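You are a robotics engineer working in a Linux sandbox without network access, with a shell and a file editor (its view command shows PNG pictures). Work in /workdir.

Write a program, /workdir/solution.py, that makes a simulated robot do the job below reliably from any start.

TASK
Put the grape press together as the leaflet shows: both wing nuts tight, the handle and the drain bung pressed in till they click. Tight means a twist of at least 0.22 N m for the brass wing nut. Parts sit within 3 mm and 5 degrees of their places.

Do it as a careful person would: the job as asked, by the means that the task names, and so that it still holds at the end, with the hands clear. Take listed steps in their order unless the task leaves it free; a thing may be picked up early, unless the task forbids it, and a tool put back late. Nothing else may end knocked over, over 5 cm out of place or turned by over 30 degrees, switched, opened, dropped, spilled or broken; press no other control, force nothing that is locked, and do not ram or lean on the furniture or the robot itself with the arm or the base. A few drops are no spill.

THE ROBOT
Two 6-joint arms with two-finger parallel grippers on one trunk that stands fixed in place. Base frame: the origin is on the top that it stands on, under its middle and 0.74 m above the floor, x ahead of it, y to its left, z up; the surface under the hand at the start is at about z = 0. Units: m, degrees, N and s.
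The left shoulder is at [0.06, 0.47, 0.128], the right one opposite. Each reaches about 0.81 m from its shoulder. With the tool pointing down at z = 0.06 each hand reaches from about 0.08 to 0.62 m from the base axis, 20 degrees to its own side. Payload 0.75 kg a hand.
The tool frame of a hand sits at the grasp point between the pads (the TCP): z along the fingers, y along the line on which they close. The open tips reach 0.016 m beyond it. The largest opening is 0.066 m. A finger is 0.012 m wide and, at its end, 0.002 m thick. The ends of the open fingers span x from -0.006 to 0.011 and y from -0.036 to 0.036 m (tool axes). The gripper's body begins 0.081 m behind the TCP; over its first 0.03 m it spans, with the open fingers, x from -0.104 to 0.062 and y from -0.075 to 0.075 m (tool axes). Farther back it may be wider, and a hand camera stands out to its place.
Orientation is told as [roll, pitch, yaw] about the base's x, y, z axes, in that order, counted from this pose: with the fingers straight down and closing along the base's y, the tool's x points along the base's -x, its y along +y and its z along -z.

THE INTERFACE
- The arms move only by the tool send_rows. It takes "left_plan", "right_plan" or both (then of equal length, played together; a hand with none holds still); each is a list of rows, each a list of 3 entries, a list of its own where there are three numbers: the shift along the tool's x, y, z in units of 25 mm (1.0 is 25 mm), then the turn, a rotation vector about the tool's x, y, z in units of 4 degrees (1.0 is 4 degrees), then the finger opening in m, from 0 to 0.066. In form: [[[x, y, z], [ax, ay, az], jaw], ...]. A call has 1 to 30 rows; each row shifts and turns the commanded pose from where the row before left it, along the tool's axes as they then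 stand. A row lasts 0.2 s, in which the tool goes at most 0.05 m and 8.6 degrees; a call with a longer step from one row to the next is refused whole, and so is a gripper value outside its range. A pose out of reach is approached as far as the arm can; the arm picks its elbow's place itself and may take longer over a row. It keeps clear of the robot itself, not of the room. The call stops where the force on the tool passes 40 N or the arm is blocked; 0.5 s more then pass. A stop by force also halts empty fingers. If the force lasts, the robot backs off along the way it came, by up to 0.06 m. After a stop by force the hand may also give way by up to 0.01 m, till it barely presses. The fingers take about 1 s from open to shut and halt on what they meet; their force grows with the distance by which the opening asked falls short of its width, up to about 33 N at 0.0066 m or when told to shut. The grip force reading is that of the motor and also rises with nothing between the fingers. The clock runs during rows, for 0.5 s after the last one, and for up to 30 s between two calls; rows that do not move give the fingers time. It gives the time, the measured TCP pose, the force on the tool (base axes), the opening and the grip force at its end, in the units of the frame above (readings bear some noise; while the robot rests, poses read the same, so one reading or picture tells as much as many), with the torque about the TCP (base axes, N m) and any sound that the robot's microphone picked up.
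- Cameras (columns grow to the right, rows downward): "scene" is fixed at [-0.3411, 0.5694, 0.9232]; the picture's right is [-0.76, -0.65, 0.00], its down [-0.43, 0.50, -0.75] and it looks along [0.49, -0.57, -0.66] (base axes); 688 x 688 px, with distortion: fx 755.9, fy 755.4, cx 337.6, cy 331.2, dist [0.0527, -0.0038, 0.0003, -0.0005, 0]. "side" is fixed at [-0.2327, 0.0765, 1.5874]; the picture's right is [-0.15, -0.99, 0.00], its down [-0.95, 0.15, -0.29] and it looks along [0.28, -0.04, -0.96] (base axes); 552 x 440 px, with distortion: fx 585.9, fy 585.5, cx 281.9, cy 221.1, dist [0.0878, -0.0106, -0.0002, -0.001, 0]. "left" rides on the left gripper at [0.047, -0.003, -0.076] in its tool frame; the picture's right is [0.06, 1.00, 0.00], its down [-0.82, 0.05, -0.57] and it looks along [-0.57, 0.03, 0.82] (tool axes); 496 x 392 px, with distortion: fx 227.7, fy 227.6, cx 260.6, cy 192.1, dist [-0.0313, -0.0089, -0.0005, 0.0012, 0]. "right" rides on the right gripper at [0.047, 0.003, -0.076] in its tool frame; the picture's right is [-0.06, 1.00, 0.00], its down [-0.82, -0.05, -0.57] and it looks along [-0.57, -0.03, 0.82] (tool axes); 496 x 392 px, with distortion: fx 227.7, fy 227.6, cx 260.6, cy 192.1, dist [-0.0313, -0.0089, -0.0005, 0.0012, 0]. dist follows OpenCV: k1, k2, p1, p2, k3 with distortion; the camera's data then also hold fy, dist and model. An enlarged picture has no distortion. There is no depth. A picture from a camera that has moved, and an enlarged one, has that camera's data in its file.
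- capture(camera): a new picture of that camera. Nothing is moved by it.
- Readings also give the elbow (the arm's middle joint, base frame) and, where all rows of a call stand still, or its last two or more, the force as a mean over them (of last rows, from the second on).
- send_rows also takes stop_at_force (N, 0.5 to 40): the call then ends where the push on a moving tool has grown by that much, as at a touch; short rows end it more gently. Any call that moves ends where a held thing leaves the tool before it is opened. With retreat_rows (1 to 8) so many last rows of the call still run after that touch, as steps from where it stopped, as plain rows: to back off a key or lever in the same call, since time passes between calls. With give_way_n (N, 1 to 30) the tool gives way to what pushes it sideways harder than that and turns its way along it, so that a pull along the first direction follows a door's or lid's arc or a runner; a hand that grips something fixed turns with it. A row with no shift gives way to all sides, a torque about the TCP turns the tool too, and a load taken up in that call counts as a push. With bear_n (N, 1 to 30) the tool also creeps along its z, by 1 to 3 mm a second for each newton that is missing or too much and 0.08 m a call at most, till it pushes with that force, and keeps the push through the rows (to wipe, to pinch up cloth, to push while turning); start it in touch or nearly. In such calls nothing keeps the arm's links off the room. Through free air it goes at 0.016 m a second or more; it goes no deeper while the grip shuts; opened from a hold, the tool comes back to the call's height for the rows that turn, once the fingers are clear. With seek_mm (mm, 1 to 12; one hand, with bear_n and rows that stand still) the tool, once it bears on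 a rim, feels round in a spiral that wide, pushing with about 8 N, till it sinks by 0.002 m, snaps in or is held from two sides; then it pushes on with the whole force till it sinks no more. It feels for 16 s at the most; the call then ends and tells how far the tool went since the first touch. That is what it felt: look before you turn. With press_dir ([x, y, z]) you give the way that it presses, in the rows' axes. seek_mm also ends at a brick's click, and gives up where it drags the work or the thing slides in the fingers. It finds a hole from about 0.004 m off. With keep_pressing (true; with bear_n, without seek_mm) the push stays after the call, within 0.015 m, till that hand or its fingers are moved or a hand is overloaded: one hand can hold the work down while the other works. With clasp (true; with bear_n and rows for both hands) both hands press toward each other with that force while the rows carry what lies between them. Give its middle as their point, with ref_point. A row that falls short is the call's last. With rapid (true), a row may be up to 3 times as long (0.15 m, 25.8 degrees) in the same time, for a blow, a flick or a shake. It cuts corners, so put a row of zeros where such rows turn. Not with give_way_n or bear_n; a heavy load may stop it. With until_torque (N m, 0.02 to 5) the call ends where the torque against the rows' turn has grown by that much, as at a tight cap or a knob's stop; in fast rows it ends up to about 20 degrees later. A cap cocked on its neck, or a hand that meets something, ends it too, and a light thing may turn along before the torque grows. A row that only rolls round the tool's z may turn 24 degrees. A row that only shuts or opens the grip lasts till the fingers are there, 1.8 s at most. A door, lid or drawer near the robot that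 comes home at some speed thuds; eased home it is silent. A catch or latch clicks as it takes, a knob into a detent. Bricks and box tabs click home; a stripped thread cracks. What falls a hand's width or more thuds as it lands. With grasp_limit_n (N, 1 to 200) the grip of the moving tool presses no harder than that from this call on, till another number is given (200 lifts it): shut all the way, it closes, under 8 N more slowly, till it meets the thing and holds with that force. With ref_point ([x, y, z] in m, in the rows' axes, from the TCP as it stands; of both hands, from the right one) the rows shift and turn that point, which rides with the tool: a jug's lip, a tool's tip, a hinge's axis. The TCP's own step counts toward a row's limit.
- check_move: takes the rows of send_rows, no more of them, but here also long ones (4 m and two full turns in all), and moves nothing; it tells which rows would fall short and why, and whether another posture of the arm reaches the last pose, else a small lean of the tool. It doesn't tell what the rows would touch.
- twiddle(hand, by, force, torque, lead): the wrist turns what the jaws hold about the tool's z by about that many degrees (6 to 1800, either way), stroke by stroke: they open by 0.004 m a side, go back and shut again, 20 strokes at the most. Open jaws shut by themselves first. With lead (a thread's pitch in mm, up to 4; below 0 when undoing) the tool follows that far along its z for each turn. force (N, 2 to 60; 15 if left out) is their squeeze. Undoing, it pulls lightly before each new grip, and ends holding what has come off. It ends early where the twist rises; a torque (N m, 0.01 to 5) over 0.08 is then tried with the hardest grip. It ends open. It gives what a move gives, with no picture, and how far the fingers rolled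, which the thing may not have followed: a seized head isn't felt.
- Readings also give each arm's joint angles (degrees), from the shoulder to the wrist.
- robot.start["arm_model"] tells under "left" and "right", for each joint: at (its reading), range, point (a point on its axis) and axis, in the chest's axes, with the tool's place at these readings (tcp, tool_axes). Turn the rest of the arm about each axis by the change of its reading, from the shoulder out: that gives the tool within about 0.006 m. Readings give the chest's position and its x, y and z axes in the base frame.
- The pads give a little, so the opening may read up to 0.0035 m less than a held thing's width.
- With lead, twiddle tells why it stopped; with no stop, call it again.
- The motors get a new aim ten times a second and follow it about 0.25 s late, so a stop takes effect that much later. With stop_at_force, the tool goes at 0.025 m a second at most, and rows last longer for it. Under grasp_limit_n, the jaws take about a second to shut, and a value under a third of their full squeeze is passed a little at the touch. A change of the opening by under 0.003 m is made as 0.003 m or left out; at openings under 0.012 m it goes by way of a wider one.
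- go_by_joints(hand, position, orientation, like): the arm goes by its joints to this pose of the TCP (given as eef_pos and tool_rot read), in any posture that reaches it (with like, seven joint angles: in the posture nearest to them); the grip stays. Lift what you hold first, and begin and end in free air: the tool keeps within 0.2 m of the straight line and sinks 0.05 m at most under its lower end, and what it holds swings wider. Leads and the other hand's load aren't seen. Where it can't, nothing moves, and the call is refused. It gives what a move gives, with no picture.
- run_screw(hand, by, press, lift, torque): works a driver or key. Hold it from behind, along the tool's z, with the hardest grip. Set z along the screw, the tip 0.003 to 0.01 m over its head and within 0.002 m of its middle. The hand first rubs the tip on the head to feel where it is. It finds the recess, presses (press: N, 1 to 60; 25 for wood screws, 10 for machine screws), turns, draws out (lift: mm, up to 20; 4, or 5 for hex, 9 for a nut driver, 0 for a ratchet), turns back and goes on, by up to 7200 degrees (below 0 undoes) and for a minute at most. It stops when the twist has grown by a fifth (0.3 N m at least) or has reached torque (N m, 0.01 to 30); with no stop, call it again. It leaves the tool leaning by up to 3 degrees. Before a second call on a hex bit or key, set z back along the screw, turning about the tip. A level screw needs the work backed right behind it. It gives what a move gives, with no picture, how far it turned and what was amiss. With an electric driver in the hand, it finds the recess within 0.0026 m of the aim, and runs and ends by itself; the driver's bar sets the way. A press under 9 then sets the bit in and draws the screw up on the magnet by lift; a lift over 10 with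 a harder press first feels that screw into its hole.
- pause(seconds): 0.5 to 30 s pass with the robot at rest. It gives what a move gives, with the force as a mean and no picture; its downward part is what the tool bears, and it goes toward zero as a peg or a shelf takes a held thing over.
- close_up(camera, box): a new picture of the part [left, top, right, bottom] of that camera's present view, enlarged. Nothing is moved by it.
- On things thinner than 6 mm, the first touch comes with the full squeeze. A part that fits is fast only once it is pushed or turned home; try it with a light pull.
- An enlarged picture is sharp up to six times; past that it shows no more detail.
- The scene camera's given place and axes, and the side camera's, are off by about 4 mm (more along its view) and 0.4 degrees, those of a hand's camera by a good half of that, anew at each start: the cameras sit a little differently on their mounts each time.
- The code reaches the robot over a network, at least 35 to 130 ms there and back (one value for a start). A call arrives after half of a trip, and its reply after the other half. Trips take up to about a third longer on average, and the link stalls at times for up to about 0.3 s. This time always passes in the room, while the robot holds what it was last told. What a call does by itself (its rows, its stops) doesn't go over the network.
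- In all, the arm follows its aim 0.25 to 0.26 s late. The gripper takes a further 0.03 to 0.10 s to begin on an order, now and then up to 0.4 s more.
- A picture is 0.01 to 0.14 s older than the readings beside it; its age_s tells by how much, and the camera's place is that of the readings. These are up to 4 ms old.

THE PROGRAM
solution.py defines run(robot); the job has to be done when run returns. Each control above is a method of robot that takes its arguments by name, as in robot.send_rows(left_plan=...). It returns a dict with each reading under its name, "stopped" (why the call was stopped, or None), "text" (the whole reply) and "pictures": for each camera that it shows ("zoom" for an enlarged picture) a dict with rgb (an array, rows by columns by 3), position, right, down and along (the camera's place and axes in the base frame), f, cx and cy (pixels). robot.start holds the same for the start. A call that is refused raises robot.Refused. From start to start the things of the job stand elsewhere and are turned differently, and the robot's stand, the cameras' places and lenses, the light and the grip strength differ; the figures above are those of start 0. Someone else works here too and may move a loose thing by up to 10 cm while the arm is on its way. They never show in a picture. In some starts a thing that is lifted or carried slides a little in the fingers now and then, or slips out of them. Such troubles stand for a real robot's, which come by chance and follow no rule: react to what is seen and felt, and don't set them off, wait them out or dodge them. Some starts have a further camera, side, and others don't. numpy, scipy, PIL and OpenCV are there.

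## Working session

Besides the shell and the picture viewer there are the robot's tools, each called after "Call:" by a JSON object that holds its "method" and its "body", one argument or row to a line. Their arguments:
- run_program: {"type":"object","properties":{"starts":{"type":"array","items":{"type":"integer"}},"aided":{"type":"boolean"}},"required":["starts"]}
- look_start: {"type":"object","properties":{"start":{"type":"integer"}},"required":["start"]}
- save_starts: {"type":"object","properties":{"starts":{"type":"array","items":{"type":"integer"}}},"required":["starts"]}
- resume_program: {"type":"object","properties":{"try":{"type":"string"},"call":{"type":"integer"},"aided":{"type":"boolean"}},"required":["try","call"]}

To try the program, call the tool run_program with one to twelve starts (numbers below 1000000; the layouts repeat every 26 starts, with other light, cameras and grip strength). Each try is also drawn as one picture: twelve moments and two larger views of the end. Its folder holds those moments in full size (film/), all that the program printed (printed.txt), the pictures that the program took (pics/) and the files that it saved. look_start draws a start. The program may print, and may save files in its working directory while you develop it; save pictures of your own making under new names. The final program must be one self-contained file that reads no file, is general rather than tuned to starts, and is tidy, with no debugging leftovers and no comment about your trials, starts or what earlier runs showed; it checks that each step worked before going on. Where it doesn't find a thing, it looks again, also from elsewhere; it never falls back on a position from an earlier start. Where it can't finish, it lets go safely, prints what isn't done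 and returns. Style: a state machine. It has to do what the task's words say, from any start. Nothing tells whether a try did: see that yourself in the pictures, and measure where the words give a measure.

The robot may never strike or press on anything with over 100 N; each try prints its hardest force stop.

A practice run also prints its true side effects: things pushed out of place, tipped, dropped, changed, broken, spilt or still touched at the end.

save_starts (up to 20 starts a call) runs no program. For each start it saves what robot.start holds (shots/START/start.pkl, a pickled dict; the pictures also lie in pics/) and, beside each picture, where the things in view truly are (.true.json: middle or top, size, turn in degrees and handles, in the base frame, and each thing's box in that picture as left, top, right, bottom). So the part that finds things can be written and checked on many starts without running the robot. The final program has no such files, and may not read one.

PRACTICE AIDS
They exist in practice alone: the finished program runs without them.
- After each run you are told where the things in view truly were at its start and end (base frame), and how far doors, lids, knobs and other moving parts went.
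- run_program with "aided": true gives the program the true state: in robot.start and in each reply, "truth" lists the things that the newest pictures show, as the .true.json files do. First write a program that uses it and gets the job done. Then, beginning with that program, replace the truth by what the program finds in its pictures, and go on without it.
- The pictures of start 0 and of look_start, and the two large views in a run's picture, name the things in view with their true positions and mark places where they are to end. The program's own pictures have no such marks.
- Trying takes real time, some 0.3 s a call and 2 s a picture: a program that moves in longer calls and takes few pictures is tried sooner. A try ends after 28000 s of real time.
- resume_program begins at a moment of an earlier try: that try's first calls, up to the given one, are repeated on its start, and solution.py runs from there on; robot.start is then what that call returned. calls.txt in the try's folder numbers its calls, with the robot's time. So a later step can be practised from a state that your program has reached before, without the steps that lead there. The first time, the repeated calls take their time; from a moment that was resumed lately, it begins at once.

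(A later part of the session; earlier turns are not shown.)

```bash
cd /workdir && wc -l src/*.py && ls
```

```text
   117 src/a_geom.py
   145 src/b_mesh.py
   230 src/c_parts.py
   329 src/d_vision.py
   335 src/e_arm.py
   123 src/f_space.py
   184 src/g_find.py
   142 src/h_cell.py
   166 src/i_plan.py
   194 src/j_hands.py
   372 src/k_job.py
  2337 total
__pycache__
build.py
core.py
dev.py
dims.py
ed.py
hooks.py
kin0.py
lg
mv.py
pics
py
runs
sb
shots
solution.py
src
start0
tmp
tools_m.py
x_1.py
x_10.py
x_11.py
x_12.py
x_13.py
x_14.py
x_15.py
x_16.py
x_17.py
x_18.py
x_19.py
x_2.py
x_20.py
x_3.py
x_4.py
x_5.py
x_6.py
x_7.py
x_8.py
x_9.py
x_all.py
x_steps.py
x_survey.py
```

```bash
cd /workdir && cat src/k_job.py
```

```text
# ---------------------------------------------------------------- the state machine

SEATS = SLOTS + [HOOP_SEAT, TOP_SEAT, FOLLOWER_SEAT, BEAM_SEAT] + NUT_SEATS + [HANDLE_SEAT, BUNG_SEAT]
SEARCH_STEPS = [(0, 0), (0, 0)] + [(r * math.cos(2.4 * k), r * math.sin(2.4 * k)) for k, r in enumerate(np.linspace(1.2, 3, 10))]
TIGHT = 0.22        # N m
PATIENCE = 12       # setbacks at one seat


class Job(Hands):
    """Each state is a method that returns the next state."""

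    def __init__(self, robot):
        super().__init__(robot)
        self.state, self.seat, self.plan, self.finished = "look", None, None, []
        self.setbacks = self.pressings = 0

    def step(self):
        try:
            self.state = getattr(self, self.state)()
        except (Setback, Stopped, self.robot.Refused) as trouble:
            print(f"Setback in {self.state}: {trouble}"[:70])
            LOG('SETBACK', self.state, self.seat and self.seat.name, str(trouble)[:60], [f.name for f in traceback.extract_tb(trouble.__traceback__)][2:5])  #D
            self.setbacks += 1
            self.state = "done" if self.state == "stop" else "stop" if self.setbacks > PATIENCE else "recover"

    def open_seats(self):
        return [seat for seat in SEATS if seat not in self.finished]

    @property
    def part(self):
        """The part that is at the present seat."""
        return next((thing for thing in self.things if thing.seat is self.seat), None)

    def seated_pose(self, part):
        """The pose that a part has when it is home, turned as near as may be to the one it has."""
        T = self.base.T @ part.seat.T
        if part.kind is NUT or not part.kind.turns:
            return T @ flat_pose(0, 0, yaw_of(inverse(T) @ part.T))
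        return min(part.kind.alike(T), key=lambda T: norm(offset(T, part.T)[3:]))

    def look(self):
        self.rise()
        self.go_high(self.arms[1], self.home(self.arms[1]))
        self.survey(SURVEY_SPOTS)
        for arm in self.arms:
            arm.white = np.median([picture.white for picture in self.pictures if picture.arm is arm], 0)
        self.find_base()
        for arm in self.arms:
            self.calibrate(arm)
            self.go_high(arm, self.home(arm))
        self.find_things()
        LOG('found', [(t.kind.name, t.centre.round(3).tolist()) for t in self.things if t.kind is not STAVE])  #D
        return "choose"

    def choose(self):
        seats = self.open_seats()
        if not seats:
            return "stop"
        if self.lost:
            return "search"
        self.seat, self.plan = seats[0], None
        if self.part:
            return "reach_nut" if self.seat.kind is NUT else "press"
        if not self.loose(self.seat.kind):
            raise Setback(f"no {self.seat.kind.name} was found")
        for seat in seats:
            for thing in self.loose(seat.kind) if seat.kind is not self.seat.kind else ():
                if self.crowds(thing) if seat is BEAM_SEAT else self.will_be_shut_in(thing):
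                    self.plan, _ = self.relay(thing, self.leaves(seat, self.solids(thing)), 0.025)
                    if self.plan:
                        return "take"
        self.plan, leaves = self.share_out([seat for seat in seats if seat.kind is self.seat.kind])
        if self.plan.cost > 6:
            first, cost = self.relay(self.plan.thing, leaves)
            if first and cost + 2 < self.plan.cost:
                self.plan = first
        if self.plan.cost >= NEVER:
            raise Setback(f"no way to fit the {self.seat.name}")
        return "take"

    def take(self):
        plan = self.plan
        LOG('==', self.seat.name if plan.rest is None else 'relay ' + plan.thing.kind.name, plan.arm.hand, 'grip', plan.thing.kind.grips.index(plan.grip), plan.cost, plan.take.T[:3, 3], plan.leave.T[:3, 3])  #D
        plan.thing.failures.update({(plan.arm, plan.grip): 1.0, plan.arm: 0.5})
        self.grasp(plan.arm, plan.thing, plan.grip, plan.take)
        return "insert" if plan.rest is None else "put_down"

    def put_down(self):
        arm, stop = self.plan.arm, self.plan.leave
        self.see_hold(arm)
        self.go(arm, self.posture_for(arm, raised(stop.T, LIFT), stop.lifted))
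        self.see_hold(arm)
        self.bring(arm, raised(stop.T, 5 * MM), 0.3)
        left = self.bring(arm, raised(stop.T, -4 * MM), 0.12, learn=False)
        LOG('down', left * 1e3)  #D
        self.let_go(arm, self.plan.grip.opening)
        self.plan.thing.T = self.plan.rest
        self.plan.thing.failures.clear()
        return "choose"

    def insert(self):
        arm, stop, seat = self.plan.arm, self.plan.leave, self.seat
        in_base = inverse(self.base.T) @ stop.T
        path = self.route(arm, stop.lifted)
        path = path[:self.open_view(arm, path) + 1]
        arm.clicked, self.pressings = False, 0
        for aside in SEARCH_STEPS:
            self.travel(arm, path)
            self.see_hold(arm)
            self.go(arm, self.posture_for(arm, raised(stop.T, seat.lift), stop.lifted))
            goal = self.see_press(arm) @ in_base
            goal = pose(goal[:3, 3], stop.T[:3, :3])
            if self.lower(arm, seat, goal, np.r_[aside, 0] * MM):
                return "start_thread" if seat.kind is NUT else "release"
            self.bring(arm, raised(goal, seat.lift), 0.3, learn=False)
            path = self.route(arm, path[-1])
        raise Setback(f"the {seat.name} does not go in")

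    def lower(self, arm, seat, goal, aside):
        """Lowers the held part past each height at which it may catch; tells whether it got all the way down."""
        points = place(self.hold, seat.kind.balls[:, :3])
        err = lambda: f6(offset(goal, arm.tool @ self.hold))  #D
        arm.settle(raised(shifted(goal, aside), seat.gates[0] + 3 * MM) @ inverse(self.hold), points, 0.6 * MM)
        LOG('over', err())  #D
        for gate in seat.gates:
            if gate is not seat.gates[0]:
                self.bring(arm, raised(goal, gate + 3 * MM), 0.25, learn=False)
                LOG('above %.0f' % (gate * 1e3), err())  #D
            if not self.pass_gate(arm, seat, shifted(raised(goal, gate), aside)):
                return False
        if seat.slide:
            return True
        left = self.bring(arm, raised(goal, -3 * MM), 0.2, learn=False) - 3 * MM
        LOG('down', err())  #D
        return left < 4 * MM or seat.clicks

    def pass_gate(self, arm, seat, gate):
        """Works the held part down past the pose `gate`, swaying it where it catches."""
        err = lambda: f6(offset(gate, arm.tool @ self.hold))  #D
        self.bring(arm, raised(gate, -(5 if seat.kind is STAVE else 4) * MM), 0.12, learn=False)
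        LOG('gate', err())  #D
        for burst in range(4):
            if seat.kind is not STAVE:
                self.see_hold(arm)
            height = self.height_over(arm, gate)
            if -3 * MM < height < -1.2 * MM:
                height = self.bring(arm, raised(gate, -7 * MM), 0.12, learn=False) - 6 * MM
                LOG('more', err())  #D
            if height < -3 * MM or seat.kind is STAVE or burst == 3:
                return height < -3 * MM
            arm.push = -UP * 3, self.hold[:3, 3]
            with contextlib.suppress(Stopped):
                arm.sway_to(raised(gate, -1 * MM) @ inverse(self.hold), self.hold[:3, 3], 4.5 * MM,
                            1.5 * DEG * bool(seat.kind.turns))
            arm.push = None
            LOG('sway', err())  #D

    def release(self):
        part = self.held
        self.let_go(self.arm, self.plan.grip.release)
        part.seat = self.seat
        if not self.seat.clicks:
            part.T = self.seated_pose(part)
        return "check"

    def check(self):
        """Looks whether the part is home, and has it pressed down if it stands too high."""
        arm, part = self.arm, self.part
        self.refit(arm, part, 1.5, 1.5)
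        home, points = self.seated_pose(part), part.kind.balls[:, :3]
        high = (place(part.T, points) - place(home, points))[:, 2].max()
        LOG('seated', f6(offset(home, part.T)), 'high', high * 1e3, arm.clicked)  #D
        if high > 2.8 * MM and self.pressings < 3 or self.seat.clicks and not arm.clicked and self.pressings < 3:
            return "press"
        if high > 2.8 * MM and not arm.clicked:
            part.seat = None
            raise Setback(f"the {self.seat.name} stands too high")
        part.T = home
        return self.finish()

    def finish(self):
        self.finished.append(self.seat)
        self.setbacks = 0
        return "choose"

    def press(self):
        """Presses the part down with the shut fingertips, where it stands highest."""
        part = self.part
        home, solids, tip = self.seated_pose(part), self.solids(part), TIP * MM
        sink = inverse(part.T) @ home

        def way(arm, grip):
            rises = [(T, (place(T @ grip.T, tip) - place(part.T @ sink @ inverse(part.T) @ T @ grip.T, tip))[2])
                     for T in part.kind.alike(part.T)]
            poses = [T for T, rise in rises if rise > max(rise for _, rise in rises) - 1 * MM]
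            return best_stop(arm, grip, poses, LIFT, solids, 0.0, grip.cost), arm, grip
        stop, arm, grip = min((way(arm, grip) for arm in self.arms for grip in part.kind.presses), key=lambda way: way[0].cost)
        if stop.cost >= NEVER:
            part.seat = None
            raise Setback(f"no way to press the {part.kind.name}")
        LOG('press', arm.hand, part.kind.presses.index(grip), stop.cost, stop.at / DEG)  #D
        arm.clicked = self.arm.clicked
        self.move(arm, stop.lifted, 0.04)
        before = part.T
        self.refit(arm, part, 1.5, 2)
        arm.set_jaw(0)
        tool = stop.T @ grip.T
        tool = shifted(tool, place(part.T @ inverse(before) @ tool, tip) - place(tool, tip))
        arm.settle(raised(tool, 4 * MM), tip[None])
        self.line(arm, raised(tool, -1 * MM), 0.12, learn=False)
        q = arm.solve(tool, arm.q)
        forces = (range(6, 34, 3), (9, 18, 27, 36), (10, 25, 44))[min(self.pressings, 2)] if self.seat.clicks else (4, 8, 12)
        self.pressings += 1
        with contextlib.suppress(Stopped):
            for force in forces:
                arm.push = -UP * force, tip
                arm.track(np.array([q, q]), learn=False, relax=False, sinking=True)
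                LOG(force, (place(arm.tool, tip) - place(tool, tip)) * 1e3, arm.force)  #D
                if arm.clicked:
                    break
        arm.push = None
        self.line(arm, raised(tool, LIFT), learn=False)
        arm.set_jaw(0.04)
        self.refit(arm, part, 1.5, 2, depth=4)
        return "check"

    # wing nuts

    def start_thread(self):
        arm, nut = self.arm, self.held
        arm.push = -UP * 2, self.hold[:3, 3]
        arm.follow([arm.q, arm.q], learn=False)
        arm.push = None
        axis, before = place(arm.tool, self.hold[:3, 3]), arm.q[5]
        arm.roll(STROKE, 10 * DEG)
        self.let_go(arm, 0.054, 0)
        nut.seat, nut.T = self.seat, flat_pose(*axis[:2], yaw_of(nut.T), axis[2])
        arm.roll(before - arm.q[5], 20 * DEG)
        return "screw"

    def over_nut(self, arm, nut):
        """The posture in which a stroke begins: upright, or leaning a little where the arm is stretched."""
        T = flat_pose(*nut.T[:2, 3], yaw_of(nut.T), nut.T[2, 3])
        pinch, outward = place(T, Z * 13 * MM), unit((T[:3, 3] - arm.shoulder) * (1, 1, 0))
        for lean in range(5):
            leaning = pose(pinch, turn(np.cross(outward, UP) * lean * DEG)) @ pose(-pinch)
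            found = [q for alike in NUT.alike(T) for q in arm.postures(leaning @ alike @ NUT.grips[0].T) if q[4] > 0]
            if found and (found[0][2] > 50 * DEG or lean == 4):
                return min(found, key=lambda q: q[5])
        raise Setback("the wing nut is out of reach")

    def reach_nut(self):
        nut = self.part
        arm = min(self.arms, key=lambda arm: abs(norm(nut.T[:2, 3] - arm.shoulder[:2]) - 0.4))
        q = self.over_nut(arm, nut)
        self.move(arm, arm.solve(arm.forward(q) @ pose(-Z * NUT_BACK_OFF * 1.5), q), 0.054)
        return "screw"

    def screw(self):
        arm, nut = self.arm, self.part
        friction, heights = [], []
        for _ in range(24):
            self.refit(arm, nut, 1.5, 1.0)
            heights.append(nut.T[2, 3] - self.seated_pose(nut)[2, 3])
            LOG('nut', f6(offset(self.seated_pose(nut), nut.T)))  #D
            if len(heights) > 5 and heights[-1] > heights[-6] - 1 * MM:
                break
            q = self.over_nut(arm, nut)
            arm.follow([arm.q, q], 0.6)
            arm.settle(arm.forward(q), tolerance=0.8 * MM, tries=1)
            arm.set_jaw(0)
            before = arm.q[5]
            stopped = arm.roll(min(STROKE, JOINT_MAX[5] - arm.reading[5]), 10 * DEG, until_torque=0.15)
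            LOG('rolled %.0f' % ((arm.q[5] - before) / DEG), 'twist', arm.twist, arm.force, 'w', arm.width * 1e3, 'q3', arm.q[2] / DEG)  #D
            twist = self.tighten(arm) - np.median(friction or [0.1]) if stopped else 0.0
            friction += [] if stopped else [arm.twist]
            nut.T = spun(nut.T, nut.T[:3, 3], before - arm.q[5])
            arm.set_jaw(0.054)
            if twist > TIGHT + 0.04:
                self.refit(arm, nut, 1.5, 1.0)
                LOG('tight', twist, f6(offset(self.seated_pose(nut), nut.T)))  #D
                if nut.T[2, 3] - self.seated_pose(nut)[2, 3] < 2.5 * MM:
                    nut.T = self.seated_pose(nut)
                    self.line(arm, arm.tool @ pose(-Z * NUT_BACK_OFF), 0.4)
                    return self.finish()
            arm.roll(before - arm.q[5], 20 * DEG)
        raise Setback(f"the {self.seat.name} does not get tight")

    def tighten(self, arm):
        """Turns on in small steps while the twist grows, and tells the most that it came to."""
        twists = [-1.0]
        for _ in range(9):
            arm.roll(2 * DEG, 1 * DEG)
            twists.append(arm.twist)
            if twists[-1] > 2 * TIGHT or TIGHT < twists[-1] < max(twists[:-1]) + 0.01:
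                break
        LOG('twists', np.array(twists[1:]), arm.width * 1e3)  #D
        return max(twists)

    # setbacks

    def recover(self):
        """Gets the hand clear, and sorts out what it holds."""
        arm = self.arm
        arm.push = None
        if self.calibration is None:
            return "look"
        if self.held:
            arm.set_jaw(0)
            SNAP(self, 'held')  #D
            if arm.width < 2 * MM:
                self.lose(self.held, arm.tool[:3, 3])
        if self.held:
            self.back_off(arm, UP)
            return "set_aside"
        arm.set_jaw(max(arm.jaw, arm.width + 8 * MM))
        self.back_off(arm, -arm.tool[:3, 2])
        SNAP(self, 'recover')  #D
        return "choose"

    def set_aside(self):
        """Finds the held part a free place on the bench."""
        arm, thing, grip = self.arm, self.held, self.plan.grip
        spots = sorted(self.spots(thing, 0.025), key=lambda spot: norm(spot[0][:2, 3] - arm.shoulder[:2] - (0.28, -0.1 * arm.side)))
        for T, _ in spots[:60]:
            stop = best_stop(arm, grip, thing.kind.alike(T @ thing.kind.set_down), LIFT, self.solids(thing), grip.opening)
            if stop.cost < 3:
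                self.plan = Transfer(arm, thing, grip, stop, stop)
                self.plan.rest = T
                return "put_down"
        raise Setback(f"no place for the {thing.kind.name}")

    def search(self):
        """Looks for a lost thing around where it was last seen, then all over the bench."""
        thing, near = self.lost[0]
        for arm in self.arms:
            self.move(arm, self.home(arm), OPEN)
        rounds = [(SURVEY_SPOTS, BENCH)]
        if near is not None:
            rounds.insert(0, ([near[:2] + 0.09 * d[:2] for d in around(4)], (near[:2] - 0.2, near[:2] + 0.2)))
        for targets, area in rounds:
            self.survey(np.add(targets, np.random.uniform(-0.03, 0.03, np.shape(targets))))
            KEEP(self, thing, near)  #D
            survey = Survey([self.view(picture) for picture in self.pictures], area)
            for other in self.things:
                survey.explain(other.kind.mesh, other.T)
            score, T = survey.find(thing.kind)
            LOG('search', thing.kind.name, score, None if T is None else (place(T, thing.kind.centre), T[:3, 2]), 'near', near)  #D
            if score > 0.36:
                thing.T, self.pictures = T, []
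                self.things.append(thing)
                self.lost.pop(0)
                return "choose"
        self.pictures = []
        self.setbacks += 4
        raise Setback(f"the {thing.kind.name} is not to be found")

    def stop(self):
        for arm in self.arms[::-1] if self.arm is self.arms[1] else self.arms:
            self.arm = arm
            self.go(arm, self.home(arm), OPEN)
        for seat in self.open_seats():
            print("Not done:", seat.name)
        return "done"


def run(robot):
    job = Job(robot)
    while job.state != "done":
        job.step()
```

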